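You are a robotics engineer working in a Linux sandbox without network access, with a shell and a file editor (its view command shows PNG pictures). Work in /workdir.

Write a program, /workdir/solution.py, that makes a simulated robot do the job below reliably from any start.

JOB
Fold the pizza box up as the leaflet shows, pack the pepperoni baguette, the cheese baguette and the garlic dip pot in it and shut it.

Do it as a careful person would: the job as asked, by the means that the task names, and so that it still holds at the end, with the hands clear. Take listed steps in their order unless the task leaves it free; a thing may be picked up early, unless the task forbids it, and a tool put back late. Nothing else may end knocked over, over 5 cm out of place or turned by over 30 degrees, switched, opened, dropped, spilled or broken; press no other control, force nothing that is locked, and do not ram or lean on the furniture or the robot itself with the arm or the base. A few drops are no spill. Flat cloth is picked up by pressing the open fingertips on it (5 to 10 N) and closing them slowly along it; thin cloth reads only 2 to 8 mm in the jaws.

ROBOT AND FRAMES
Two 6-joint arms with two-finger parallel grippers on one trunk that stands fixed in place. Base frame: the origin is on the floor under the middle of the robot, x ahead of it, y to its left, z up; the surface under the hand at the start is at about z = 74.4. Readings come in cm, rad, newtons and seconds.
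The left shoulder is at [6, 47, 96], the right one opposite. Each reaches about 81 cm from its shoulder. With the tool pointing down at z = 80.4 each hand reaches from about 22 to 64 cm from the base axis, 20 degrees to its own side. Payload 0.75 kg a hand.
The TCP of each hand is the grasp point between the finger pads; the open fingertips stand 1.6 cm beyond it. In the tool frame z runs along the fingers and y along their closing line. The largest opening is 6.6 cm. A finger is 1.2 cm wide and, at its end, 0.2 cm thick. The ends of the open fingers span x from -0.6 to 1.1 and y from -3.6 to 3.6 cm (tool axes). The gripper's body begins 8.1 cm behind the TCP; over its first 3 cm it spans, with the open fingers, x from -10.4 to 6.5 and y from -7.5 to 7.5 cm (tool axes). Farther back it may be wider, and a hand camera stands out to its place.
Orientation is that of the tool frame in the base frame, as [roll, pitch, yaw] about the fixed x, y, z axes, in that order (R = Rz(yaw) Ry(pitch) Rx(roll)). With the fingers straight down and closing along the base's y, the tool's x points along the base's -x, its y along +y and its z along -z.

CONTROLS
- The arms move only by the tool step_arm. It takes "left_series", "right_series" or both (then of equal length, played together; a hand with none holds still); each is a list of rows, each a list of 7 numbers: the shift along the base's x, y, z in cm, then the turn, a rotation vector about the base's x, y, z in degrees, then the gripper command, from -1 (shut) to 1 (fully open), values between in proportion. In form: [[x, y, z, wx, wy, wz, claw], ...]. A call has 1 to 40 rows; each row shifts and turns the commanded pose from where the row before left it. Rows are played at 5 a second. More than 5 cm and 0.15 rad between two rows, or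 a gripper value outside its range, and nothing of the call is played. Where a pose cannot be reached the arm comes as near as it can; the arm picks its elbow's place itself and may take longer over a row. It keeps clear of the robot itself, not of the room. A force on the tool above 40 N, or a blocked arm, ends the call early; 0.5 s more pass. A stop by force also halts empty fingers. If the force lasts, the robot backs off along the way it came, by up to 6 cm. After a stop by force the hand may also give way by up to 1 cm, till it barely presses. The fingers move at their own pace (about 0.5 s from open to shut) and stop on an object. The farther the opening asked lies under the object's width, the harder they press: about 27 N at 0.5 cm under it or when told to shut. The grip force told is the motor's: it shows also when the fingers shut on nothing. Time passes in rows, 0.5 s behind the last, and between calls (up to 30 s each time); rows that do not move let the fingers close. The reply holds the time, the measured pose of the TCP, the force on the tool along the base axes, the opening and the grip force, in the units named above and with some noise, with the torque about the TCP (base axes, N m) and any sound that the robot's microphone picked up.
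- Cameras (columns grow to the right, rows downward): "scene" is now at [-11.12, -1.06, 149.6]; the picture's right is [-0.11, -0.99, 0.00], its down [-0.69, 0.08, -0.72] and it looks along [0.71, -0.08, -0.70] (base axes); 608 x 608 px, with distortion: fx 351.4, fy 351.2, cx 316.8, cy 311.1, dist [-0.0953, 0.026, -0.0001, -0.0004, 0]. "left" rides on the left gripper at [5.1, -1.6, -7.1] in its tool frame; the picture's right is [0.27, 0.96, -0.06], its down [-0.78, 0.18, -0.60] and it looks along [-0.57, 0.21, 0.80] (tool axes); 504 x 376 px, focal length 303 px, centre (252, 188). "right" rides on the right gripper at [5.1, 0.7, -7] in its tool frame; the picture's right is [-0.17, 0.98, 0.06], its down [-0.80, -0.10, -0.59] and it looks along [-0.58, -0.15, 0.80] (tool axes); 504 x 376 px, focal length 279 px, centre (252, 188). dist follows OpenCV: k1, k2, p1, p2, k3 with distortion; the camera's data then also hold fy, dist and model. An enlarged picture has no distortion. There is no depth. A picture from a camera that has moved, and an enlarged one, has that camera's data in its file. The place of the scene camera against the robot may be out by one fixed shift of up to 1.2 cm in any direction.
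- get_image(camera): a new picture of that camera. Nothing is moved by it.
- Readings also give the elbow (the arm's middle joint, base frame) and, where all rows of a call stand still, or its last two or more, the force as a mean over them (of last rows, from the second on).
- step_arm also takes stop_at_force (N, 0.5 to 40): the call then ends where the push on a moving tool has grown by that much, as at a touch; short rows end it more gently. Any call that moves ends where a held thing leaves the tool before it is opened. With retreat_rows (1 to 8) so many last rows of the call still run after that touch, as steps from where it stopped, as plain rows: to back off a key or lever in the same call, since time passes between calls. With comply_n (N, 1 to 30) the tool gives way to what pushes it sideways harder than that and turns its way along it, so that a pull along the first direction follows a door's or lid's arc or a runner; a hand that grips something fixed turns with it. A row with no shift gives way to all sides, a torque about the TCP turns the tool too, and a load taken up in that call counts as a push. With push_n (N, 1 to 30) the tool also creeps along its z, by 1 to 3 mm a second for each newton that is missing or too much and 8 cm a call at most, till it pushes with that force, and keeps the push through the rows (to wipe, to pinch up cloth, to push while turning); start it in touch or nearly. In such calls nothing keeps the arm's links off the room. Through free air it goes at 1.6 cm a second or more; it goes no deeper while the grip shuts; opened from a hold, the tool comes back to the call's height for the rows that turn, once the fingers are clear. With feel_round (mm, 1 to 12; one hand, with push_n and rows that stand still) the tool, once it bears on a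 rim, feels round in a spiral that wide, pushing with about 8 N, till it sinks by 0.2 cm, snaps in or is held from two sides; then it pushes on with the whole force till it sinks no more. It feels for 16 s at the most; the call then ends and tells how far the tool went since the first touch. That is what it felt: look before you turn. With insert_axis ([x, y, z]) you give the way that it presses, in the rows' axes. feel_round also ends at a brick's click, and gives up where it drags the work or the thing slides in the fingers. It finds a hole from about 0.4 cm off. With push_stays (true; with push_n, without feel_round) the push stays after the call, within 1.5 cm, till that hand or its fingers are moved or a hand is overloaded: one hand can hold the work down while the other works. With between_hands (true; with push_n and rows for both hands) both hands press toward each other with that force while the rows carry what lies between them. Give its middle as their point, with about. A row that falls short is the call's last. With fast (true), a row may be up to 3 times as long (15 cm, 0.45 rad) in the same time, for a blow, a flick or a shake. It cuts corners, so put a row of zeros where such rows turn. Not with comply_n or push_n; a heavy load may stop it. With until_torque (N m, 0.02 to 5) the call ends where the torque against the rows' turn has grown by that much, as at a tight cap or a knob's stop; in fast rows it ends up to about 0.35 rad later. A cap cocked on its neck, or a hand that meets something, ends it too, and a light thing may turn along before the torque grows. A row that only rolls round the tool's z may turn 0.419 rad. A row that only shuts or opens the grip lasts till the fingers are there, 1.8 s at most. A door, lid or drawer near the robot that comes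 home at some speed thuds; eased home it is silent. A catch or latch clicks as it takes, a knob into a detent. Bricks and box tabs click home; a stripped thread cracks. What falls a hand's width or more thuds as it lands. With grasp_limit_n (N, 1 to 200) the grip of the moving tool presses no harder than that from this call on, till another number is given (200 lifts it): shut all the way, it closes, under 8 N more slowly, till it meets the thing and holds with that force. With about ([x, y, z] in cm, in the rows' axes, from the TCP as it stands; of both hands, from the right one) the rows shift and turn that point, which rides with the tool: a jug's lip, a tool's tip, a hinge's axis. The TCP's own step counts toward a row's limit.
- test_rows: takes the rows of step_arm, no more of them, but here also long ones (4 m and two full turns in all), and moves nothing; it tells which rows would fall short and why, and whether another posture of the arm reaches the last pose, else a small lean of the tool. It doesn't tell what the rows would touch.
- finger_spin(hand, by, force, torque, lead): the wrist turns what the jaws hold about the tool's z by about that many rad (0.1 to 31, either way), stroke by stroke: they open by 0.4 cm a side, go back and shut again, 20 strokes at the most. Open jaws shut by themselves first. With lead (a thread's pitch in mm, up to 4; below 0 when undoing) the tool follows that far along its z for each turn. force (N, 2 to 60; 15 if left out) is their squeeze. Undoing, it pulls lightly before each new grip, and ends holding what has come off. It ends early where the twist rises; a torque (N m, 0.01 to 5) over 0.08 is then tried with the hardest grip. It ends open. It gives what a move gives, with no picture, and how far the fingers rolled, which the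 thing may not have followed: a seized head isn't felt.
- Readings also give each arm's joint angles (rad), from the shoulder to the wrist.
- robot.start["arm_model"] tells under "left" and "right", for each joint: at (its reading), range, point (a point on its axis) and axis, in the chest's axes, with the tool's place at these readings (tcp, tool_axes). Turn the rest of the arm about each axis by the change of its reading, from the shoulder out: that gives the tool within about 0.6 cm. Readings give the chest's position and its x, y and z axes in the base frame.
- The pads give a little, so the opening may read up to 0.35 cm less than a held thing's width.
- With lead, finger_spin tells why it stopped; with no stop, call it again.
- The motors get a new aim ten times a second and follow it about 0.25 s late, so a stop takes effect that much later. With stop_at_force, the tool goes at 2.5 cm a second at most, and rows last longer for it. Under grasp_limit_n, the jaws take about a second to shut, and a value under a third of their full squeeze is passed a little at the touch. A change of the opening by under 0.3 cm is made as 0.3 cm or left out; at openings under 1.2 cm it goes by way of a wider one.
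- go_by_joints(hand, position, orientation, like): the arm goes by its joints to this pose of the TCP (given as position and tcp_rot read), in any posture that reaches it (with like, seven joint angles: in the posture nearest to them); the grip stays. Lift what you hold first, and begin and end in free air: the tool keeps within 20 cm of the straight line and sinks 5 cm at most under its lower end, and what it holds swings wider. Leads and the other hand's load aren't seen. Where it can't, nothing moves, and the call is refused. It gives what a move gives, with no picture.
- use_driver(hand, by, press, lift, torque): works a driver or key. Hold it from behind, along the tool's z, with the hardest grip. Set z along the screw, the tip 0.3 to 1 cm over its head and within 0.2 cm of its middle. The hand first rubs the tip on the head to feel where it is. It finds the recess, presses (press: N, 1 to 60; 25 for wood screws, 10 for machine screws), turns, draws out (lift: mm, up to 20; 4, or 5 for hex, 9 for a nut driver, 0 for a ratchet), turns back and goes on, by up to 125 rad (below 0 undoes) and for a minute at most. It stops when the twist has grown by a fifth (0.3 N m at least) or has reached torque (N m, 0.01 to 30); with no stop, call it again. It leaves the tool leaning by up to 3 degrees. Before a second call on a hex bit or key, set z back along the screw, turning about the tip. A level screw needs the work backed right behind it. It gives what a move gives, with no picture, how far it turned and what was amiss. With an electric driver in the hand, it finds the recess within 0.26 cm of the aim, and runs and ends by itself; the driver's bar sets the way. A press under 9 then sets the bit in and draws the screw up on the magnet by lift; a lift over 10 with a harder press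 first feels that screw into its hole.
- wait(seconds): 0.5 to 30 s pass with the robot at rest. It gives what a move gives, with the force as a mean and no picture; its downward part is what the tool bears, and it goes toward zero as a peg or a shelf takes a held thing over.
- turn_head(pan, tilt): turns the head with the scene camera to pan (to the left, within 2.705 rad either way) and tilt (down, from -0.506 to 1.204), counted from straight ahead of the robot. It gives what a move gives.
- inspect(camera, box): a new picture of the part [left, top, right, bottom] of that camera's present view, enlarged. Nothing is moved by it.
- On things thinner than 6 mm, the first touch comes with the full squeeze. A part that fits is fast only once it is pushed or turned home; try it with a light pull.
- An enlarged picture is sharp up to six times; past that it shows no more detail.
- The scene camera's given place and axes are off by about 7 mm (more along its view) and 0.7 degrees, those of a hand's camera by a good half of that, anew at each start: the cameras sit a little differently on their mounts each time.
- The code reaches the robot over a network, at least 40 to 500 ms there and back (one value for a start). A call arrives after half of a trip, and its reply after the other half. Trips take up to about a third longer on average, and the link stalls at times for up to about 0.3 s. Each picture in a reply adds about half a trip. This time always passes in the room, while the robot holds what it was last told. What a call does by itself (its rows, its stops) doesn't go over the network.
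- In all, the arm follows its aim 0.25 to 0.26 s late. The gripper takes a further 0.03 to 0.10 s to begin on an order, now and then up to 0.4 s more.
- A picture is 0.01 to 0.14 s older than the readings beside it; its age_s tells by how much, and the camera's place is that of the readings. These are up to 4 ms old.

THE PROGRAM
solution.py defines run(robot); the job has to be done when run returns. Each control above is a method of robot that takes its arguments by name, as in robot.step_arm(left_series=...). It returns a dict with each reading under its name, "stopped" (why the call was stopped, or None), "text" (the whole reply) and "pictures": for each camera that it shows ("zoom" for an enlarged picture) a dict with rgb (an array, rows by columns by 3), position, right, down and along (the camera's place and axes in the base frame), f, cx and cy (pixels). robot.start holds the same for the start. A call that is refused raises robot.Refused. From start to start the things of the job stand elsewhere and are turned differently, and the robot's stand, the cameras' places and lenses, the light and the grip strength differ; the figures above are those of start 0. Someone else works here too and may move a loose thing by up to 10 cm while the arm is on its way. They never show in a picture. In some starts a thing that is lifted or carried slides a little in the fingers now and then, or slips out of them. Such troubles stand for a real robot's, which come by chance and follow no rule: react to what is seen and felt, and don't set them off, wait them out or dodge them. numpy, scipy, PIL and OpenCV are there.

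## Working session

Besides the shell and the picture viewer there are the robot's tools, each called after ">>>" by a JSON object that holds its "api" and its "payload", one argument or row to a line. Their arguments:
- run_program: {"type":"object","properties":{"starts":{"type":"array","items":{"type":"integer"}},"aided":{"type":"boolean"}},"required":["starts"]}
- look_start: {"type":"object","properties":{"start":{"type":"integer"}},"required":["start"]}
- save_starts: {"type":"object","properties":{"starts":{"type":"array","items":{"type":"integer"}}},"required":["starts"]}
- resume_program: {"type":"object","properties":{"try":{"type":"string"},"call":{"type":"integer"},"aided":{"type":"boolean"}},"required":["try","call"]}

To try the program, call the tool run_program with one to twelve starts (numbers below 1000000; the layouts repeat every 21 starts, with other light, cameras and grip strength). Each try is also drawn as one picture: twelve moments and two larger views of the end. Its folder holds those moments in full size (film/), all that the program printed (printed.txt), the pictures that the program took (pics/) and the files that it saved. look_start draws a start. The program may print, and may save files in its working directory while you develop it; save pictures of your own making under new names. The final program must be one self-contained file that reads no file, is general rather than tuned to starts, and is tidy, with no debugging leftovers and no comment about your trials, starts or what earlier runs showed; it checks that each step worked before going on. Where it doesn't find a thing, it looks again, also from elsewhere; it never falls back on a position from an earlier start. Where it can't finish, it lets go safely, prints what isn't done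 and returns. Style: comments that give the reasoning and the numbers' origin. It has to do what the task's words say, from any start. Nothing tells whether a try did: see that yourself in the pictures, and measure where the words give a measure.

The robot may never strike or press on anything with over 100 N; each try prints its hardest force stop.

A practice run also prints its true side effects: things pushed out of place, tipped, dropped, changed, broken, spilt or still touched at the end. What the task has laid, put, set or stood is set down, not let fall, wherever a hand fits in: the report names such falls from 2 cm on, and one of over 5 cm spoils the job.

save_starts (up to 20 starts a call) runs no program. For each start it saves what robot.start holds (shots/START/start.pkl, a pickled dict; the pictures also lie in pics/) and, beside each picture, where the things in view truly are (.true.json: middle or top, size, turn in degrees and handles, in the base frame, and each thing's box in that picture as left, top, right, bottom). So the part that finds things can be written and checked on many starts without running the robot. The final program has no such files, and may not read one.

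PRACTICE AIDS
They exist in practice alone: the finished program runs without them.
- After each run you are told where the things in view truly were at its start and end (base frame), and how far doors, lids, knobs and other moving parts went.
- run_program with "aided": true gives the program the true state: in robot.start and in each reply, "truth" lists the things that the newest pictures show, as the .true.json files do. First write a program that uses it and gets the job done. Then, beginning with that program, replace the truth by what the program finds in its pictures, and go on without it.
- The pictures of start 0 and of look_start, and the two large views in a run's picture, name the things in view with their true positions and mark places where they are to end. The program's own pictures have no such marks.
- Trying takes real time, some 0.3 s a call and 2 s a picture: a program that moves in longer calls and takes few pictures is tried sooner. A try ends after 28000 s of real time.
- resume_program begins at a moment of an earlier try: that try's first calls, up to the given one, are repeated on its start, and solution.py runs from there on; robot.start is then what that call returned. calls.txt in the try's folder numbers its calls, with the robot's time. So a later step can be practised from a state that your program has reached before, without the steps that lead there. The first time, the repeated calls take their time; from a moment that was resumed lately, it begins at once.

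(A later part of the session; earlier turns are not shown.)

```bash
cd /workdir && cat src/c_vision.py
```

```text
# -------------------------------------------------------------- the pictures

# Tint is red less blue, over the light. Card has 0.3 to 0.45; the table has none, even in shadow.
CARD_TINT = 0.17


class Picture:
    """A picture with its camera. Its colours are scaled so that the pale table comes out as (1, 1, 1)."""

    def __init__(self, data):
        self.position = np.array(data["position"], float)
        self.axes = np.array([data["right"], data["down"], data["along"]], float).T
        self.focal = np.array([data["f"], data.get("fy", data["f"])])
        self.centre = np.array([data["cx"], data["cy"]]) - 0.5
        self.distortion = data.get("dist", (0, 0))[:2]
        rgb = cv2.GaussianBlur(np.asarray(data["rgb"], np.float32), (0, 0), 0.8) + 1
        # Card, food and the black arms all have less blue in them than the table.
        self.rgb = rgb / np.median(rgb[rgb[..., 2] >= np.percentile(rgb[..., 2], 85)], axis=0)
        self.light = self.rgb.mean(2)
        self.warmth = self.rgb[..., 0] - self.rgb[..., 2]

    def seen_from(self, position, axes):
        other = copy.copy(self)
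        other.position, other.axes = position, axes
        return other

    def project(self, points):
        ray = (points - self.position) @ self.axes
        xy = np.clip(ray[..., :2] / np.maximum(ray[..., 2:], 0.1), -30, 30)
        r2 = (xy * xy).sum(-1, keepdims=True)
        return xy * (1 + self.distortion[0] * r2 + self.distortion[1] * r2 * r2) * self.focal + self.centre

    def silhouette(self, box):
        mask = np.zeros(self.light.shape, np.uint8)
        for corners in box.corners():
            cv2.fillConvexPoly(mask, cv2.convexHull(np.round(self.project(corners) * 8).astype(np.int32)), 1, shift=3)
        return mask

    def outline(self, box):
        """The rim samples that stand against the table: numbers, outer face (+-1), pixels, outward normals."""
        points, outward, normal = box.rim()
        pixels = self.project(points)
        along = self.project(points + 0.05 * np.cross(outward, normal)) - pixels
        across = np.c_[along[:, 1], -along[:, 0]] / (np.linalg.norm(along, axis=1, keepdims=True) + 1e-9)
        across *= np.sign(((self.project(points + 0.05 * outward) - pixels) * across).sum(1, keepdims=True))
        face = np.sign(((self.project(points + 0.05 * normal) - pixels) * across).sum(1, keepdims=True))
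        pixels = self.project(points + face * normal * CARD / 2)
        beyond = pixels[:, None] + np.array([2.5, 5, 8])[:, None] * across[:, None]
        free = np.flatnonzero(~sample(self.silhouette(box), beyond, outside=1).any(1))
        return free, face[free], pixels[free], across[free]

    def card_edges(self, pixels, across, radius):
        """How far out along each normal warm card gives way to grey table, and where it does at all."""
        steps = np.arange(-radius - 4, radius + 4.1, 0.5)
        lines = pixels[:, None] + steps[:, None] * across[:, None]
        light, warmth = sample(self.light, lines), sample(self.warmth, lines)
        tint = warmth / (light + 0.05)
        # The black arms have at most a third of the light of the table.
        border = (tint[:, :-16] > CARD_TINT) & (tint[:, 16:] < 0.6 * tint[:, :-16]) & (light[:, 16:] > 0.42)
        drop = border * np.maximum(warmth[:, 7:-9] - warmth[:, 9:-7] + light[:, 9:-7] - light[:, 7:-9], 0)
        # The edge is the middle of the steepest drop.
        near_peak = drop ** 2 * (abs(np.arange(drop.shape[1]) - drop.argmax(1)[:, None]) <= 3) + 1e-12
        return near_peak @ steps[8:-8] / near_peak.sum(1), drop.max(1) > 0.04


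def sample(image, pixels, outside=0):
    """An image's values at a grid of pixels."""
    if not pixels.size:
        return np.zeros(pixels.shape[:2], image.dtype)
    pixels = pixels.astype(np.float32)
    return cv2.remap(image, pixels[..., 0], pixels[..., 1], cv2.INTER_LINEAR, borderValue=outside)


def align(views, sigma, radii, more=lambda x: []):
    """Find the unknowns x (expected within sigma of 0) that lay the box's outline on the card's edges.

    views(x) lists (picture, box) pairs; more(x) gives further errors in pixels. The edges are
    sought within each of the radii (px) in turn. Returns x and the share of the outline that fits.
    """
    sigma = np.asarray(sigma, float)
    x = np.zeros(len(sigma))
    for radius in radii:
        matches, expected = [], 0
        for picture, box in views(x):
            numbers, face, pixels, across = picture.outline(box)
            out, found = picture.card_edges(pixels, across, radius)
            matches.append((numbers[found], face[found], across[found], ((pixels * across).sum(1) + out)[found]))
            expected += (sample(picture.light, (pixels + 4 * across)[None]) > 0.42).sum()

        def errors(x):
            parts = []
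            for (picture, box), (numbers, face, across, target) in zip(views(x), matches):
                points, _, normal = box.rim()
                pixels = picture.project(points[numbers] + face * normal[numbers] * CARD / 2)
                parts.append((pixels * across).sum(1) - target)
            return np.concatenate(parts + [more(x)])

        error = errors(x)
        slopes = np.array([errors(x + 1e-3 * change) - error for change in np.diag(sigma)]).T / 1e-3
        step = np.zeros(len(x))
        # Reweighted least squares. Neighbouring samples err alike, so each counts as good to 2 px only.
        for scale in np.geomspace(radius, max(radius / 8, 1), 6):
            weighted = slopes.T / (1 + ((error + slopes @ step) / scale) ** 2) / 2 ** 2
            step = -np.linalg.solve(weighted @ slopes + np.eye(len(x)), weighted @ error + x / sigma)
        x = x + step * sigma
    return x, (abs(error + slopes @ step) < 2).sum() / max(expected, 1)


class Plan:
    """A grid of square cells on a level plane, for looking at the table from above."""

    def __init__(self, z, low=(5, -85), high=(90, 75), cell=0.5):
        self.low, self.cell = np.array(low, float), cell
        xs, ys = (np.arange(a, b, cell) for a, b in zip(low, high))
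        self.points = np.dstack([*np.meshgrid(xs, ys), np.full((len(ys), len(xs)), z)])

    def view(self, picture):
        return sample(picture.rgb, picture.project(self.points))

    def cells(self, points):
        return (np.asarray(points)[..., :2] - self.low) / self.cell

    def footprint(self, box):
        mask = np.zeros(self.points.shape[:2], np.uint8)
        for corners in box.corners():
            cv2.fillConvexPoly(mask, cv2.convexHull(np.round(self.cells(corners)).astype(np.int32)), 1)
        return mask

    def disc(self, radius):
        return cv2.getStructuringElement(cv2.MORPH_ELLIPSE, (2 * round(radius / self.cell) + 1,) * 2)


def search(picture, box, yaws, reach):
    """The box shifted (by up to `reach`) and turned to where its silhouette best covers card."""
    plan = Plan(box.origin[2], box.origin[:2] - 50, box.origin[:2] + 50)
    rgb = plan.view(picture)
    tint = (rgb[..., 0] - rgb[..., 2]) / (rgb.mean(2) + 0.05)
    # Card counts for, bare table against, and what is dark (arms, deck, floor) not at all.
    card = ((tint > CARD_TINT) & (tint < 0.8)).astype(np.float32) - ((tint < 0.12) & (rgb.mean(2) > 0.55))
    margin = int(reach / plan.cell)
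    card = np.pad(card, margin)
    pixels, best = picture.project(plan.points), (-np.inf, None)
    for yaw in yaws:
        inside = sample(picture.silhouette(box.moved(yaw=yaw)), pixels)
        pattern = 2 * inside.astype(np.float32) - cv2.dilate(inside, plan.disc(2.5))
        _, score, _, at = cv2.minMaxLoc(cv2.matchTemplate(card, pattern, cv2.TM_CCORR))
        if score > best[0]:
            best = score, box.moved(np.r_[(np.array(at) - margin) * plan.cell, 0], yaw)
    return best[1]


def fit_blank(picture, box, radii):
    """Fit the flat blank's place, the table's height and the camera's tilt, which its known size gives."""
    def views(x):
        return [(picture.seen_from(picture.position, rot([x[4], x[5], 0]) @ picture.axes), box.moved(x[:3], x[3]))]

    x, fit = align(views, [3, 3, 2, 5, 0.012, 0.012], radii)
    return fit, views(x)[0][1], rot([x[4], x[5], 0])


def find_blank(picture):
    """The flat blank, whichever way round it lies, and the share of its outline that fits."""
    guesses = (search(picture, Box((42, 0, 74.4), 0, lid_side), range(-90, 90, 3), 40) for lid_side in (1, -1))
    return max((fit_blank(picture, guess, (8, 5, 3, 3))[:2] for guess in guesses), key=lambda found: found[0])


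def fit_box(picture, box, radii):
    """Fit the box's place, and within a few degrees its folds, to its outline against the table."""
    def views(x):
        return [(picture, box.moved((*x[:2], 0), x[2], {name: box.angles[name] + change
                                                        for name, change in zip(CREASES, x[3:])}))]

    x, fit = align(views, [2, 2, 5] + [0.7] * len(CREASES), radii)
    return fit, views(x)[0][1]


def likeliest(picture, boxes):
    """Of several guesses at the folds, the one that the picture bears out best.

    Its silhouette has to cover card and leave the table free, and those of its cut
    edges that face the camera have to lie on the dark lines that the flutes make.
    """
    tint = picture.warmth / (picture.light + 0.05)
    card = (tint > CARD_TINT).astype(np.float32) * (picture.light > 0.25) - (tint < 0.12) * (picture.light > 0.42)
    around = cv2.morphologyEx(picture.light, cv2.MORPH_CLOSE, np.ones((7, 7)))
    lines = cv2.GaussianBlur(np.minimum((1 - picture.light / around) / 0.2, 1), (0, 0), 1.2) - 0.3
    # Along the table every edge casts a dark line, which says nothing.
    lines *= cv2.erode(cv2.morphologyEx((card > 0).astype(np.uint8), cv2.MORPH_CLOSE, np.ones((7, 7))), np.ones((9, 9)))
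    pixel_area = (np.linalg.norm(boxes[0].origin - picture.position) / picture.focal[0]) ** 2

    def score(box):
        points, outward, _ = box.rim()
        facing = np.clip(outward @ unit(picture.position - box.origin), 0, 0.6) * RIM_CUT
        on_lines = sample(lines, picture.project(points)[None])[0] @ facing
        return 2 * on_lines + pixel_area * card[picture.silhouette(box) > 0].sum()

    return max(boxes, key=score)


def hand_view(picture, hand, q, errors):
    """The picture of a hand's camera, taken at the readings q, from where the camera truly was."""
    read_tcp, read_axes, _ = forward(hand, q)
    tcp, axes, _ = forward(hand, q + errors[:6])
    return picture.seen_from(tcp + errors[6:9] + axes @ ((picture.position - read_tcp) @ read_axes + errors[9:12]),
                             axes @ rot(errors[12:]) @ read_axes.T @ picture.axes)


def calibrate(hand, shots):
    """An arm's errors, from pictures of the flat blank; shots lists (picture, joint readings, blank)."""
    def in_tool_frame(errors):
        picture, q, _ = shots[0]
        tcp, axes, _ = forward(hand, q)
        picture = hand_view(picture, hand, q, np.r_[np.zeros(9), errors[9:]])
        return picture.seen_from((picture.position - tcp) @ axes, axes.T @ picture.axes)

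    # The fingers are what stays dark in all pictures. How far their ends reach
    # in five directions each ties the camera to the fingertips.
    light = np.percentile([picture.light for picture, _, _ in shots], 75, axis=0)
    camera, ends = in_tool_frame(np.zeros(15)), []
    for s in (-1, 1):
        corners = np.array([(x, s * y, 1.55) for x in (-0.2, 0.6) for y in (3.3, 3.45)])
        pixel = camera.project(corners).mean(0)
        ahead = pixel - camera.project(corners + (0, 0.2 * s, -1)).mean(0)
        left, top = np.maximum(pixel.astype(int) - 45, 0)
        window = light[top:top + 90, left:left + 90]
        dark = (window < np.percentile(window, (8, 70)).mean()).astype(np.uint8)
        finger = np.argwhere(cv2.morphologyEx(dark, cv2.MORPH_OPEN, np.ones((2, 2))))[:, ::-1] + (left, top)
        for angle in np.arctan2(ahead[1], ahead[0]) + np.radians([-50, -25, 0, 25, 50]):
            direction = np.array([np.cos(angle), np.sin(angle)])
            ends.append((corners, direction, (finger @ direction).max(initial=-1e3) + 0.3))

    def fingertips(errors):
        camera = in_tool_frame(errors)
        return [(camera.project(corners) @ direction).max() - seen for corners, direction, seen in ends]

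    # Expected: the first joints within a degree and the wrist's within three; the scene
    # camera's own error as a shift; the camera on its bracket as the robot's data say.
    sigma = [0.015] * 3 + [0.05] * 3 + [1.5] * 3 + [0.4] * 3 + [0.008] * 3
    return align(lambda errors: [(hand_view(picture, hand, q, errors), box) for picture, q, box in shots],
                 sigma, (45, 45, 30, 20, 12, 6, 4, 3), fingertips)
```

```bash
cd /workdir && cat src/d_rig.py
```

```text
# ------------------------------------------------- moving in the box's frame

# A pose of a hand in the box frame. `point` is the place of one fingertip (finger = -1 or 1
# along the attitude's y) or of their middle (0), `push` the force that the hand is to exert,
# and `shut` has the jaws squeeze while what they hold keeps them `width` apart.
Spot = namedtuple("Spot", "point attitude width finger push shut", defaults=(0, (0, 0, 0), False))

# Corners of the hand from its fingertips (tool axes): the finger rail, the bracket, the camera, the wrist.
HULL = np.array([(x, y, z) for z in (-9.6, -12.6)
                 for x, y in ((2, 7.5), (2, -7.5), (-2, 7.5), (-2, -7.5), (2, 0), (-6, 0), (-10.6, 2), (-10.6, -2))]
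                + [(6.3, 2.5, -8), (6.3, -2.5, -8), (0, 0, -17), (0, 0, -21.5)])
# The robot's deck ends at x = 17.7 and z = 83.3; its own guard wants 3.5 cm more.
DECK_X, DECK_Z = 21.2, 86.8
DOWN = np.diag([-1.0, 1.0, -1.0])


def jaws_x(lean=0.0, yaw=0.0, tilt=0.0):
    """Jaws closing along the box's x; with lean > 0 the fingers point toward the lid's end."""
    return turn(Z, yaw) @ turn(Y, tilt) @ turn(X, lean) @ np.array([Y, X, -Z]).T


def jaws_y(lean=0.0, yaw=0.0):
    """Jaws closing along the box's y; with lean > 0 the fingers point toward the lid's end."""
    return turn(Z, yaw) @ turn(X, lean) @ DOWN


class Rig:
    """The robot, with what it has found out about its arms, its camera and the box."""

    def __init__(self, robot):
        self.robot = robot
        self.arms = [Arm(hand) for hand in HANDS]
        self.box = None
        self.camera_tilt = np.eye(3)    # turns the scene camera's given axes to its true ones
        self.untouched = False          # no hand has gone to the box since the last look at it
        self.clicks = 0
        self.take(robot.start)
        for arm in self.arms:
            arm.relax()

    @property
    def front(self):
        """The arm at the end of the front wall."""
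        return self.arms[self.box.lid_side > 0]

    @property
    def rear(self):
        """The arm at the end of the lid."""
        return self.arms[self.box.lid_side < 0]

    def take(self, reply):
        for arm in self.arms:
            arm.read(reply)
        self.clicks += str(reply.get("heard")).count("click")
        return reply

    def wait(self, seconds):
        self.take(self.robot.wait(seconds=seconds))

    def play(self, *paths, **options):
        """Play the paths together; tell whether they ran to their end."""
        series = {path.arm.name + "_series": path.arm.rows(path.samples) for path in paths}
        count = max(map(len, series.values()))
        for rows in series.values():
            rows += [[0.0] * 6 + rows[-1][6:]] * (count - len(rows))
        for first in range(0, count, 40):
            reply = self.take(self.robot.step_arm(
                **{name: rows[first:first + 40] for name, rows in series.items()}, **options))
            if reply["stopped"] or any("out of reach" in key for key in reply):
                for arm in self.arms:
                    push = arm.push
                    if arm.name + "_series" in series:
                        arm.relax()
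                    elif reply["stopped"] and push.any():
                        # A stop takes the force off the holding hand as well.
                        arm.relax()
                        self.play(Path(arm).to(push=push, rows=3))
                return False
        return True

    def pose(self, spot, flip):
        """A spot as a sample of a path in the room."""
        tip = self.box.place(spot.point - spot.finger * spot.width / 2 * spot.attitude[:, 1])
        axes = self.box.basis @ spot.attitude * (flip, flip * self.box.lid_side, 1)
        return tip, axes, 0.0 if spot.shut else spot.width, self.box.basis @ spot.push

    def spot(self, arm, finger=0):
        """Where the hand is aimed now, with the opening that it has."""
        attitude = self.box.basis.T @ arm.aim[1] * (arm.flip, arm.flip * self.box.lid_side, 1)
        return Spot(self.box.local(arm.aim[0]) + finger * arm.opening / 2 * attitude[:, 1], attitude,
                    arm.opening, finger, arm.push @ self.box.basis, arm.width == 0)

    def miss(self, arm, spot):
        """How far the hand is from a spot."""
        return np.linalg.norm(arm.pose()[0] - self.pose(spot, arm.flip)[0])

    def strain(self, arm, tip, axes, floor=1.0):
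        """By about how many cm a pose overstretches the arm or brings the hand too near to something."""
        q, hull = arm.joints(tip, axes), tip + HULL @ axes.T
        other_tip, other_axes = self.arms[arm is self.arms[0]].pose()
        return np.maximum([
            np.linalg.norm(hull[-1] - arm.errors[6:9] - SHOULDER[arm.name]) - 59, 20 * (q[1] - 1.18),
            # With the hand in line with the forearm, the wrist would have to spin.
            10 * (0.35 - q[4]), 10 * (q[4] - 2.1), 10 * (abs(q[3]) - 2.9), 10 * (abs(q[5]) - 2.9),
            np.minimum(DECK_X + arm.errors[6] - hull[:, 0], DECK_Z + arm.errors[8] - hull[:, 2]).max(),
            self.box.origin[2] + floor - hull[:, 2].min(),
            4.5 - cdist(hull, other_tip + HULL @ other_axes.T).min()], 0).sum()

    def choose(self, arm, way, *choices, flips=(1, -1), floor=1.0):
        """The arguments, one of each list of choices (best first), for which the arm can follow way(*arguments)."""
        best = np.inf, None, None
        for ranks in sorted(product(*(range(len(options)) for options in choices)), key=sum):
            if 0.2 * sum(ranks) >= best[0]:
                break
            arguments = [options[rank] for options, rank in zip(choices, ranks)]
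            for flip in flips:
                poses = [self.pose(spot, flip)[:2] for spot in way(*arguments)]
                # Other things being equal, the bracket stays off the far side, where the leaflet stands.
                farthest = max(self.box.local(tip + HULL @ axes.T)[:, 0].max() for tip, axes in poses)
                cost = (3 * max(self.strain(arm, *pose, floor) for pose in poses) + 0.2 * sum(ranks)
                        + 0.02 * np.clip(farthest - 15, 0, 10) + 0.01 * abs(arm.joints(*poses[0])[5]))
                if cost < best[0]:
                    best = cost, arguments, flip
        arm.flip = best[2]
        return best[1]

    def go(self, arm, *spots, step=0.8, rows=1, fresh=True, **options):
        """Go through the spots; if fresh, from where the hand is measured to be, which makes up for its lag."""
        if fresh:
            arm.carry_on()
        path = Path(arm)
        for spot in spots:
            path.to(*self.pose(spot, arm.flip), step=step, rows=rows)
        return self.play(path, **options)

    def settle(self, arm, spot, within=0.25):
        """Go to a spot, and correct until the hand is there."""
        for _ in range(3):
            if not self.go(arm, spot, step=0.6) or self.miss(arm, spot) < within:
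                break
        if self.miss(arm, spot) > within + 0.7:
            raise Retry(f"the {arm.name} hand does not get to its place")

    def travel(self, arm, tip, axes, width, height):
        """Rise to a height over the table, and swing over to above a pose."""
        level = self.box.origin[2] + height
        arm.relax()
        path = Path(arm)
        if path.tip[2] < level:
            path.to([*path.tip[:2], level])
        self.play(path.swing(np.array([*tip[:2], max(level, tip[2])]), axes, width))

    def approach(self, arm, spot, height=9.0):
        """Come down on a spot from above."""
        tip, axes, width, _ = self.pose(spot, arm.flip)
        self.travel(arm, tip, axes, width, height)
        if self.untouched and fit_box(self.close_up(), self.box, (3,))[0] < 0.4:
            raise Retry("the box is no longer where it was seen")
        self.untouched = False
        self.go(arm, spot, step=1.5)
        if self.miss(arm, spot) > 1.2:
            raise Retry(f"the {arm.name} hand does not get to its place")

    def bear_down(self, arm, push):
        """With the fingers resting lightly on something, press on it."""
        arm.aim = arm.pose()[0], arm.aim[1]
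        self.play(Path(arm).to(push=self.box.basis @ push, rows=2))

    def hold(self, arm, x, y, leans, width=4.0, push=(0, 0, -16)):
        """Press the card on the table. The hand leans back toward its own arm, out of the other's way."""
        own = 1 if arm is self.front else -1

        def way(lean, yaw):
            return [Spot((x, y, z), jaws_x(own * lean, -own * yaw), width) for z in (2, 0.6)]

        above, on = way(*self.choose(arm, way, leans, (0, 10, 20, 30)))
        self.approach(arm, above)
        self.go(arm, on, on._replace(push=(0, 0, -6)), step=0.5, rows=2)
        self.bear_down(arm, push)

    def pinch(self, arm, spot, thickness=CARD):
        """Shut the jaws at a spot and make sure that they hold card; the pads give by about 0.1 cm."""
        self.settle(arm, spot)
        self.go(arm, spot._replace(shut=True), rows=4)
        if not 0.08 < arm.opening < thickness + 0.4:
            raise Retry(f"the {arm.name} hand has not got the card")

    def withdraw(self, arm, width=None, back=0.0, up=7.0):
        """Take the force off, open, and draw back along the fingers and upward."""
        arm.relax()
        path = Path(arm).to(width=width, rows=3)
        self.play(path.to(path.tip - back * path.axes[:, 2] + up * Z, step=1.5), grasp_limit_n=200)

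    def park(self):
        """Take the hands out to the sides, where they hide nothing from the scene camera."""
        level = max(self.box.origin[2] + 22, 96) if self.box else 97
        for arm, s in zip(self.arms, (1, -1)):
            rest = np.array([28, s * 56, level])
            arm.relax()
            path = Path(arm)
            if np.linalg.norm(path.tip - rest) > 5:
                self.play(path.to([*path.tip[:2], max(path.tip[2], level - 9)]).swing(rest, DOWN))

    def picture(self, camera):
        picture = Picture(self.robot.get_image(camera=camera)["pictures"][camera])
        return picture.seen_from(picture.position, self.camera_tilt @ picture.axes) if camera == "scene" else picture

    def close_up(self, margin=16):
        """An enlarged picture of the box, with room round it for any panel that may still lie flat."""
        flat = Box(self.box.origin, self.box.yaw, self.box.lid_side)
        pixels = self.overview.project(np.vstack(self.box.corners() + flat.corners()))
        corners = np.clip([pixels.min(0) - margin, pixels.max(0) + margin], 0, self.overview.light.shape[::-1])
        picture = Picture(self.robot.inspect(camera="scene", box=corners.astype(int).ravel().tolist())["pictures"]["zoom"])
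        return picture.seen_from(picture.position, self.camera_tilt @ picture.axes)

    def expect(self, angles):
        self.box = self.box.moved(angles=angles)

    def survey(self, *groups):
        """Measure where the box lies. Each group maps creases to the folds that they may have."""
        for attempt in range(3):
            picture, box = self.close_up(16 + 50 * attempt), self.box
            if attempt:
                box = search(picture, box, range(-24 * attempt, 24 * attempt + 1, 2), 14)
            box = fit_box(picture, box, (14, 7, 4))[1]
            for group in groups:
                box = likeliest(picture, [box.moved(angles=zip(group, folds)) for folds in product(*group.values())])
            fit, box = fit_box(picture, box, (6, 3, 3))
            if fit > 0.6:
                self.box, self.untouched = box, True
                return
        raise Failed("the box cannot be made out")
```

```bash
cd /workdir && cat dev/lib1.py | head -150; echo ------; cat dev/lib2.py
```

```text
import pickle,sys
sys.path.insert(0,'/workdir/dev')
np.set_printoptions(precision=2,suppress=True,linewidth=200)
def tool(zdir,ydir):
    z=unit(zdir); y=np.array(ydir,float); y=unit(y-z*(y@z)); return np.array([np.cross(y,z),y,z]).T
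SHORT={'left side':'sL','right side':'sR','left front ear':'feL','right front ear':'feR','left back ear':'beL','right back ear':'beR','front wall':'fw','wall top':'top','inner wall':'in','back wall':'bw','lid':'lid','left lid wing':'wL','right lid wing':'wR','lid flap':'flap'}
class B:
    def __init__(s,robot,start,z0):
        s.r=robot; s.a={h:Arm(h) for h in HANDS}; C=pickle.load(open('/workdir/dev/cal.pkl','rb')); s.log=[]; s.T={}; s.z0=z0; s.cam=None
        for h,a in s.a.items(): x=C[start,h]; a.offsets=x[15:21]+x[:6]*[0,0,0,0,0,1]; a.shift=x[12:15]
        s.take(robot.start); s.L,s.R=s.a['left'],s.a['right']
        for a in s.a.values(): a.relax(); a.width=a.opening
    def take(s,r):
        if 'left_position' in r:
            for a in s.a.values(): a.read(r)
            s.time=r['time']
        s.fresh=[]
        for t in r.get('truth') or []: n='cuplid' if t['name']=='lid' else t['name'].replace('pizza box ',''); n=SHORT.get(n,n); s.T[n]=t; s.fresh.append(n)
        for k in r:
            if 'reach' in k or 'sound' in k or 'heard' in k or 'short' in k: print('  !',k,r[k])
        return r
    def play(s,*paths,**k):
        n=max(len(p.samples) for p in paths)
        for p in paths: p.samples+=[p.samples[-1]]*(n-len(p.samples))
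        for i in range(0,n,40):
            r=s.take(s.r.step_arm(**{p.arm.name+'_series':p.arm.rows(p.samples[i:i+40]) for p in paths},**k))
            bad=r['stopped'] or next((k for k in r if 'out of reach' in k),None)
            for p in paths:
                a=p.arm; s.log.append((a.name,inverse(a.name,*a.command),a.q,a.torque,bool(bad),{k:v for k,v in r.items() if k.startswith(a.name)}))
            pickle.dump(s.log,open('jl.pkl','wb')); s.last=r
            if bad:
                print('STOP',bad[:150])
                for p in paths: p.arm.relax()
                break
    def look(s): s.cam=s.take(s.r.get_image(camera='scene'))['pictures']['scene']
    def hand(s,a): s.take(s.r.get_image(camera=a.name))
    def frame(s):
        t=s.T['pizza box']; s.Rb=turn(Z,t['yaw']); s.pb=np.array([*t['centre'][:2],s.z0])
    def W(s,*p): return s.pb+s.Rb@np.array(p,float).ravel()
    def loc(s,p): return s.Rb.T@(p-s.pb)
    def ang(s,*names):
        T=s.T; t=T['pizza box']
        return f"box {t['centre']} {t['yaw']:.0f} t{t['tilt']} "+' '.join(f"{n}={T[n]['now']:.1f}{'' if n in s.fresh else '?'}" for n in (names or SHORT.values()) if n in T)
    def rep(s,a,tag,*names):
        p,R=a.pose(); print(tag,s.loc(p),'e',s.Rb.T@(p-a.aim[0]),'F',(s.Rb.T@a.force).round(0),'w',a.opening,s.ang(*names))
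    def zoom(s,P,half=30):
        c=s.cam or s.r.start['pictures']['scene']
        q=np.array([c['right'],c['down'],c['along']])@(np.array(P)-c['position']); x=q[:2]/q[2]; r2=x@x
        x=x*(1-0.095*r2+0.026*r2*r2); u,v=c['f']*x+[c['cx'],c['cy']]
        u=np.clip(u,half,608-half);v=np.clip(v,half,608-half)
        s.take(s.r.inspect(camera='scene',box=[int(u-half),int(v-half),int(u+half),int(v+half)]))
    def travel(s,a,tip,axes,width=None,high=9):
        a.relax(); p=Path(a); z=max(s.z0+high,tip[2])
        if p.tip[2]<s.z0+high: p.to([*p.tip[:2],s.z0+high])
        s.play(p.swing(np.array([*tip[:2],z]),axes,width)); a.carry_on()
        if z>tip[2]: s.play(Path(a).to(tip,axes,step=1.5)); a.carry_on()
    def park(s,a):
        sg=1 if a.name=='left' else -1
        s.travel(a,np.array([30,sg*48,s.z0+22.]),np.diag([-1.,1,-1]))
    def reaim(s,a):
        a.aim=(a.pose()[0],a.aim[1])
    def press(s,a,tip,f):
        s.play(Path(a).to(tip+.1*Z,step=.5).to(push=-6*Z,rows=2)); s.reaim(a); s.play(Path(a).to(push=-f*Z,rows=2))
    def follow(s,a,poses,rep=None,tol=.6):
        for w in poses:
            for k in range(3):
                a.carry_on(); s.play(Path(a).to(*w,step=.6))
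                if rep: rep(s.loc(w[0]))
                if np.linalg.norm(a.pose()[0]-w[0])<tol or s.last['stopped']: break
    def lift(s,a,h=2,width=None):
        s.reaim(a); s.play(Path(a).to(rows=1).to(push=0*Z,rows=2,width=width).to(a.aim[0]+h*Z,step=1.5))
def pivot(p,point,axis,deg,step=4,**k):
    n=int(np.ceil(abs(deg)/step)); t0,A0=p.tip,p.axes
    for i in range(1,n+1):
        Q=turn(axis,deg*i/n); p.to(point+Q@(t0-point),Q@A0,**k)
    return p
def raise_ear(b,R,s,g=8,top=36):
    n='R' if s>0 else 'L'; b.frame(); ex,ey=b.Rb[:,0],b.Rb[:,1]
    def tq(): return b.last['right_ft_torque']@ex
    def rep(t):
        p,A=R.pose(); T=b.T['fe'+n]; q=turn(X,T['now'])@b.Rb.T@(p-A[:,1]*R.opening/2-T['pivot'])
        print(t,'in',b.loc(p+A[:,1]*R.opening/2)[1:],'out',q[1:],'F',(b.Rb.T@R.force).round(0),'%.2f'%tq(),R.opening,b.last['right_gripper_force'],b.T['fe'+n]['now'])
    A=b.Rb@turn(X,6)@tool(-Z,Y); at=lambda y,z:b.W(s*12.2,y,z)+A[:,1]*3.3
    b.travel(R,at(-17,2),A,high=7,width=6.6)
    b.play(Path(R).to(at(-17,.1),step=.5).to(push=-4*Z,rows=2)); b.reaim(R); z=b.loc(R.aim[0]-A[:,1]*3.3)[2]
    b.play(Path(R).to(at(-15.9,z+.05),push=0*Z,step=.4)); rep('slid')
    b.reaim(R); b.play(Path(R).to(push=-14*Z,rows=2)); t0=tq(); rep('pressed')
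    for i in range(12):
        b.play(pivot(Path(R),R.aim[0]-R.aim[1][:,1]*3.3,ex,-.7)); rep(i)
        if abs(tq()-t0)>.75: break
    b.play(Path(R).to(width=0).to(rows=3),grasp_limit_n=g); rep('grip')
    P=R.aim[0]+R.aim[1][:,1]*R.opening/2
    for d in (6,10,10,top-26):
        b.play(pivot(Path(R),P,ex,-d,step=3)); rep(d)
        if R.opening<4: break
    b.play(pivot(Path(R),P,ex,12,step=4)); rep('back')
    b.play(Path(R).to(width=6.6,rows=1),grasp_limit_n=200); b.reaim(R)
    b.play(Path(R).to(push=0*Z,rows=2).to(R.aim[0]-R.aim[1][:,2]*3,step=1)); rep('off')
PAN={'sL':((-10.17,-3),(-1,0),4.8),'sR':((10.17,-6),(1,0),4.8),'wL':((-9.7,27),(-1,0),4.0),'wR':((9.7,30),(1,0),4.0),'flap':((0,35.74),(0,1),4.0)}
def edge_lift(b,R,n,g=16,f=18,top=36,verbose=True):
    b.frame(); c,o,Lw=PAN[n]; c=b.W(*c,0); o=b.Rb@[*o,0]; ax=np.cross(o,Z)
    cand=[tool(-Z,s*o) for s in (1,-1)]; A=min(cand,key=lambda A:abs(R.joints(c,A)[5])); sg=np.sign(A[:,1]@o)
    def tq(): return b.last[R.name+'_ft_torque']@ax
    def rep(t):
        p,A=R.pose(); T=b.T[n]; q=turn(ax,-T['now'])@(p+sg*A[:,1]*R.opening/2-T['pivot']); i=p-sg*A[:,1]*R.opening/2-T['pivot']
        if verbose: print(n,t,'in %.2f %.2f out %.2f %.2f'%(i@o,i[2],q@o,q[2]),'F %.0f %.0f %.0f'%(R.force@o,R.force@ax,R.force[2]),'%.1f'%tq(),R.opening,b.last[R.name+'_gripper_force'],T['now'])
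    A=turn(ax,-6)@A; at=lambda d,z:c+d*o+z*Z-sg*A[:,1]*3.3
    b.travel(R,at(Lw+.6,2),A,high=7,width=6.6)
    b.play(Path(R).to(at(Lw+.6,.1),step=.5).to(push=-4*Z,rows=2)); b.reaim(R)
    b.play(Path(R).to(push=-f*Z,rows=2)); t0=None
    for i in range(12):
        b.play(pivot(Path(R),R.aim[0]+sg*R.aim[1][:,1]*3.3,ax,.7))
        if t0 is None: t0=tq()
        if abs(tq()-t0)>.6: break
    b.play(Path(R).to(width=0).to(rows=3),grasp_limit_n=g); rep('grip'); b.reaim(R)
    P=R.aim[0]-sg*R.aim[1][:,1]*R.opening/2
    for d in (8,8,10,top-26):
        w=R.opening
        b.play(pivot(Path(R),P,ax,d,step=2.5,push=-f*Z+2*o)); rep(d)
        if R.opening<Lw-.8: break
    b.play(pivot(Path(R),P,ax,-12,step=4))
    b.play(Path(R).to(width=6.6,rows=1),grasp_limit_n=200); b.reaim(R)
    b.play(Path(R).to(push=0*Z,rows=2).to(R.aim[0]-R.aim[1][:,2]*3,step=1)); print(n,'rest',b.T[n]['now'])
------
def ear_trick(b,R,s,g=8,top=36):
    n='R' if s>0 else 'L'; b.frame(); ex,ey=b.Rb[:,0],b.Rb[:,1]
    def tq(): return b.last['right_ft_torque']@ex
    def rep(t):
        p,A=R.pose(); T=b.T['fe'+n]; q=turn(X,T['now'])@b.Rb.T@(p-A[:,1]*R.opening/2-T['pivot'])
        print(t,'in',b.loc(p+A[:,1]*R.opening/2)[1:],'out',q[1:],'F',(b.Rb.T@R.force).round(0),'%.2f'%tq(),R.opening,b.last['right_gripper_force'],b.T['fe'+n]['now'])
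    A=b.Rb@turn(X,6)@tool(-Z,Y); at=lambda y,z:b.W(s*12.1,y,z)+A[:,1]*3.3
    b.travel(R,at(-16.75,2),A,high=7,width=6.6)
    b.play(Path(R).to(at(-16.75,.1),step=.5).to(push=-4*Z,rows=2)); b.reaim(R)
    b.play(Path(R).to(push=-14*Z,rows=2)); t0=None
    for i in range(12):
        b.play(pivot(Path(R),R.aim[0]-R.aim[1][:,1]*3.3,ex,-.7))
        if t0 is None: t0=tq()
        if abs(tq()-t0)>.6: break
    b.play(Path(R).to(width=0).to(rows=3),grasp_limit_n=g); rep('grip%d'%i)
    P=R.aim[0]+R.aim[1][:,1]*R.opening/2
    b.play(pivot(Path(R),P,ex,-top,step=3)); rep('up'); ok=R.opening>4.5
    b.play(pivot(Path(R),P,ex,15,step=5))
    b.play(Path(R).to(width=6.6,rows=1),grasp_limit_n=200); b.reaim(R)
    b.play(Path(R).to(push=0*Z,rows=2).to(R.aim[0]-R.aim[1][:,2]*3,step=1)); print('rest',b.T['fe'+n]['now'])
    return ok
def pinch_ear(b,R,s,e=50):
    n='R' if s>0 else 'L'; b.frame(); ex,ey=b.Rb.T[:2]
    def pose(a,d):
        A=b.Rb@turn(X,90-a)@tool(-Z,Y); return b.W(s*12.2,-10.33,.15)-A[:,2]*d,A
    def rep(t): print(t,(b.Rb.T@R.force).round(0),R.opening,b.ang('fe'+n,'s'+n))
    A=pose(45,0)[1]; at=lambda y,z:b.W(s*12.2,y,z)+A[:,1]*2.5
    b.travel(R,at(-17.3,1.2),A,width=5)
    b.follow(R,[(at(-16.8,.55),A),(at(-15.4,.55),A),(at(-14.3,1.2),A)],tol=.25); rep('under')
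    b.play(Path(R).to(*pose(48,3),width=1.5,rows=5).to(*pose(e,1.5),rows=4).to(width=0,rows=3)); rep('pinch')
def press_at(b,a,x,y,A,f=15,w=0):
    b.frame(); b.travel(a,b.W(x,y,2),b.Rb@A,width=w,high=11); b.press(a,b.W(x,y,.5),f); b.rep(a,'press','sL')
def pinch_wall(b,a,s,y,lean=25,flip=1):
    b.frame(); sg=1 if a.name=='left' else -1; A=b.Rb@turn(X,-sg*lean)@tool(-Z,sg*flip*X)
    b.travel(a,b.W(s*10.4,y,7),A,width=4,high=11); b.follow(a,[(b.W(s*10.3,y,2),A)]); b.play(Path(a).to(width=0,rows=3)); b.rep(a,'wall','sL','sR'); a.carry_on()
def hinge_up(b,a,presser,point,axis,deg,names,share=1.,wait=5):
    P=b.W(*point,.15); ax=b.Rb@axis; t0,A0=a.aim
    def at(d): return P+turn(ax,d)@(t0-P),turn(ax,d*share)@A0
    p=Path(a)
    for d in np.linspace(0,deg,14)[1:]: p.to(*at(d))
    b.play(p.to(rows=wait*5)); b.rep(a,'up',*names); p=Path(a)
    for d in np.linspace(deg,deg/2,6)[1:]: p.to(*at(d))
    b.play(p); presser.relax(); b.play(Path(presser).to(rows=2).to(presser.aim[0]+(8 if deg>40 else 10)*Z)); p=Path(a)
    for d in np.linspace(deg/2,0.5,7)[1:]: p.to(*at(d))
    b.play(p); b.rep(a,'down',*names)
def let_go(b,a,back=6):
    b.play(Path(a).to(width=4,rows=2).to(a.aim[0]-a.aim[1][:,2]*back+2*Z))
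def push_over(b,a,n,c,o,Lw,lean_dir,lean=20,top=140,hold=30):
    b.frame(); c=b.W(*c,.15); o=b.Rb@[*o,0]; d=b.Rb@lean_dir
    A=turn(np.cross(Z,d),lean)@tool(-Z,np.cross(d,Z)); sg=np.sign(A[:,1]@o)
    def tip(): p,A=a.pose(); q=p+sg*A[:,1]*a.opening/2-c; return q@o,q[2]
    def rep(t): print(t,(b.Rb.T@a.force).round(0),np.array(tip()),b.ang(n))
    def at(x,z,w=6.6): return c+(x-w/2)*o+z*Z,A,w
    b.travel(a,*at(Lw+.8,1.3),high=11)
    b.follow(a,[at(Lw-.2,.65)],tol=.25); a.carry_on(); rep('at')
    p=Path(a).to(push=-5*o)
    for t in np.radians([27,34,41,48,56]): p.to(*at(Lw*np.cos(t),Lw*np.sin(t)-1.05))
    r=Lw-.9
    b.play(p.to(*at(0,r-.3,4),push=-6*o,step=.5)); rep('pushed')
    for i in range(6):
        x,z=tip(); t=min(np.degrees(np.arctan2(z,x))+20,top-2); a.carry_on()
        f=-7*np.sin(np.radians(t))*o
        b.play(Path(a).to(*at(r*np.cos(np.radians(t)),r*np.sin(np.radians(t)),3),push=f,rows=3)); rep(round(t))
        x,z=tip()
        if np.degrees(np.arctan2(z,x))>top-8 or b.last['stopped']: break
    if hold: b.take(b.r.wait(seconds=hold))
    a.relax(); p=Path(a)
    for t in np.radians([115,90,70]): p.to(*at(r*np.cos(t),r*np.sin(t),4),step=1)
    b.play(p.to(p.tip+4*Z)); rep('off')
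def hold(b,a,x,y,f=16,lean=40):
    b.frame(); sg=1 if a.name=='left' else -1
    b.travel(a,b.W(x,y,2),b.Rb@turn(X,-sg*lean)@tool(-Z,sg*X),width=5,high=11); b.press(a,b.W(x,y,.5),f); b.rep(a,'hold','sL')
def release(b,a):
    a.relax(); b.play(Path(a).to(rows=2).to(a.aim[0]+9*Z))
def fold_ear(b,a,s,e,lean=20,hold=0):
    n=('fe' if e<0 else 'be')+('R' if s>0 else 'L'); sn='s'+n[2]; b.frame()
    def rep(t): print(t,(b.Rb.T@a.force).round(0),b.Rb.T@(a.pose()[0]-a.aim[0]),a.opening,b.ang(n,sn))
    A=b.Rb@turn(X,-e*lean)@tool(-Z,e*X)
    def at(u,v,w=6.6,z=2.6): return b.W(s*(10.17-u+w/2),e*(10.33-v),z),A,w
    b.travel(a,*at(-2.6,-3.2,z=7)); b.follow(a,[at(-2.6,-3.2)]); a.carry_on()
    p=Path(a)
    for u,v in ((1,-3.2),(2.6,-1.5),(3.2,.5)): p.to(*at(u,v),step=.8)
    b.play(p); rep('half'); a.carry_on(); p=Path(a)
    for u,v in ((2.8,2.5),(1.5,3.6)): p.to(*at(u,v,2*u),step=.8)
    b.play(p.to(*at(0,3.8,0),rows=3).to(rows=2+5*hold)); rep('squeezed'); a.relax()
    b.play(Path(a).to(width=2.5,rows=2).to(a.aim[0]+5*Z)); rep('off')
```

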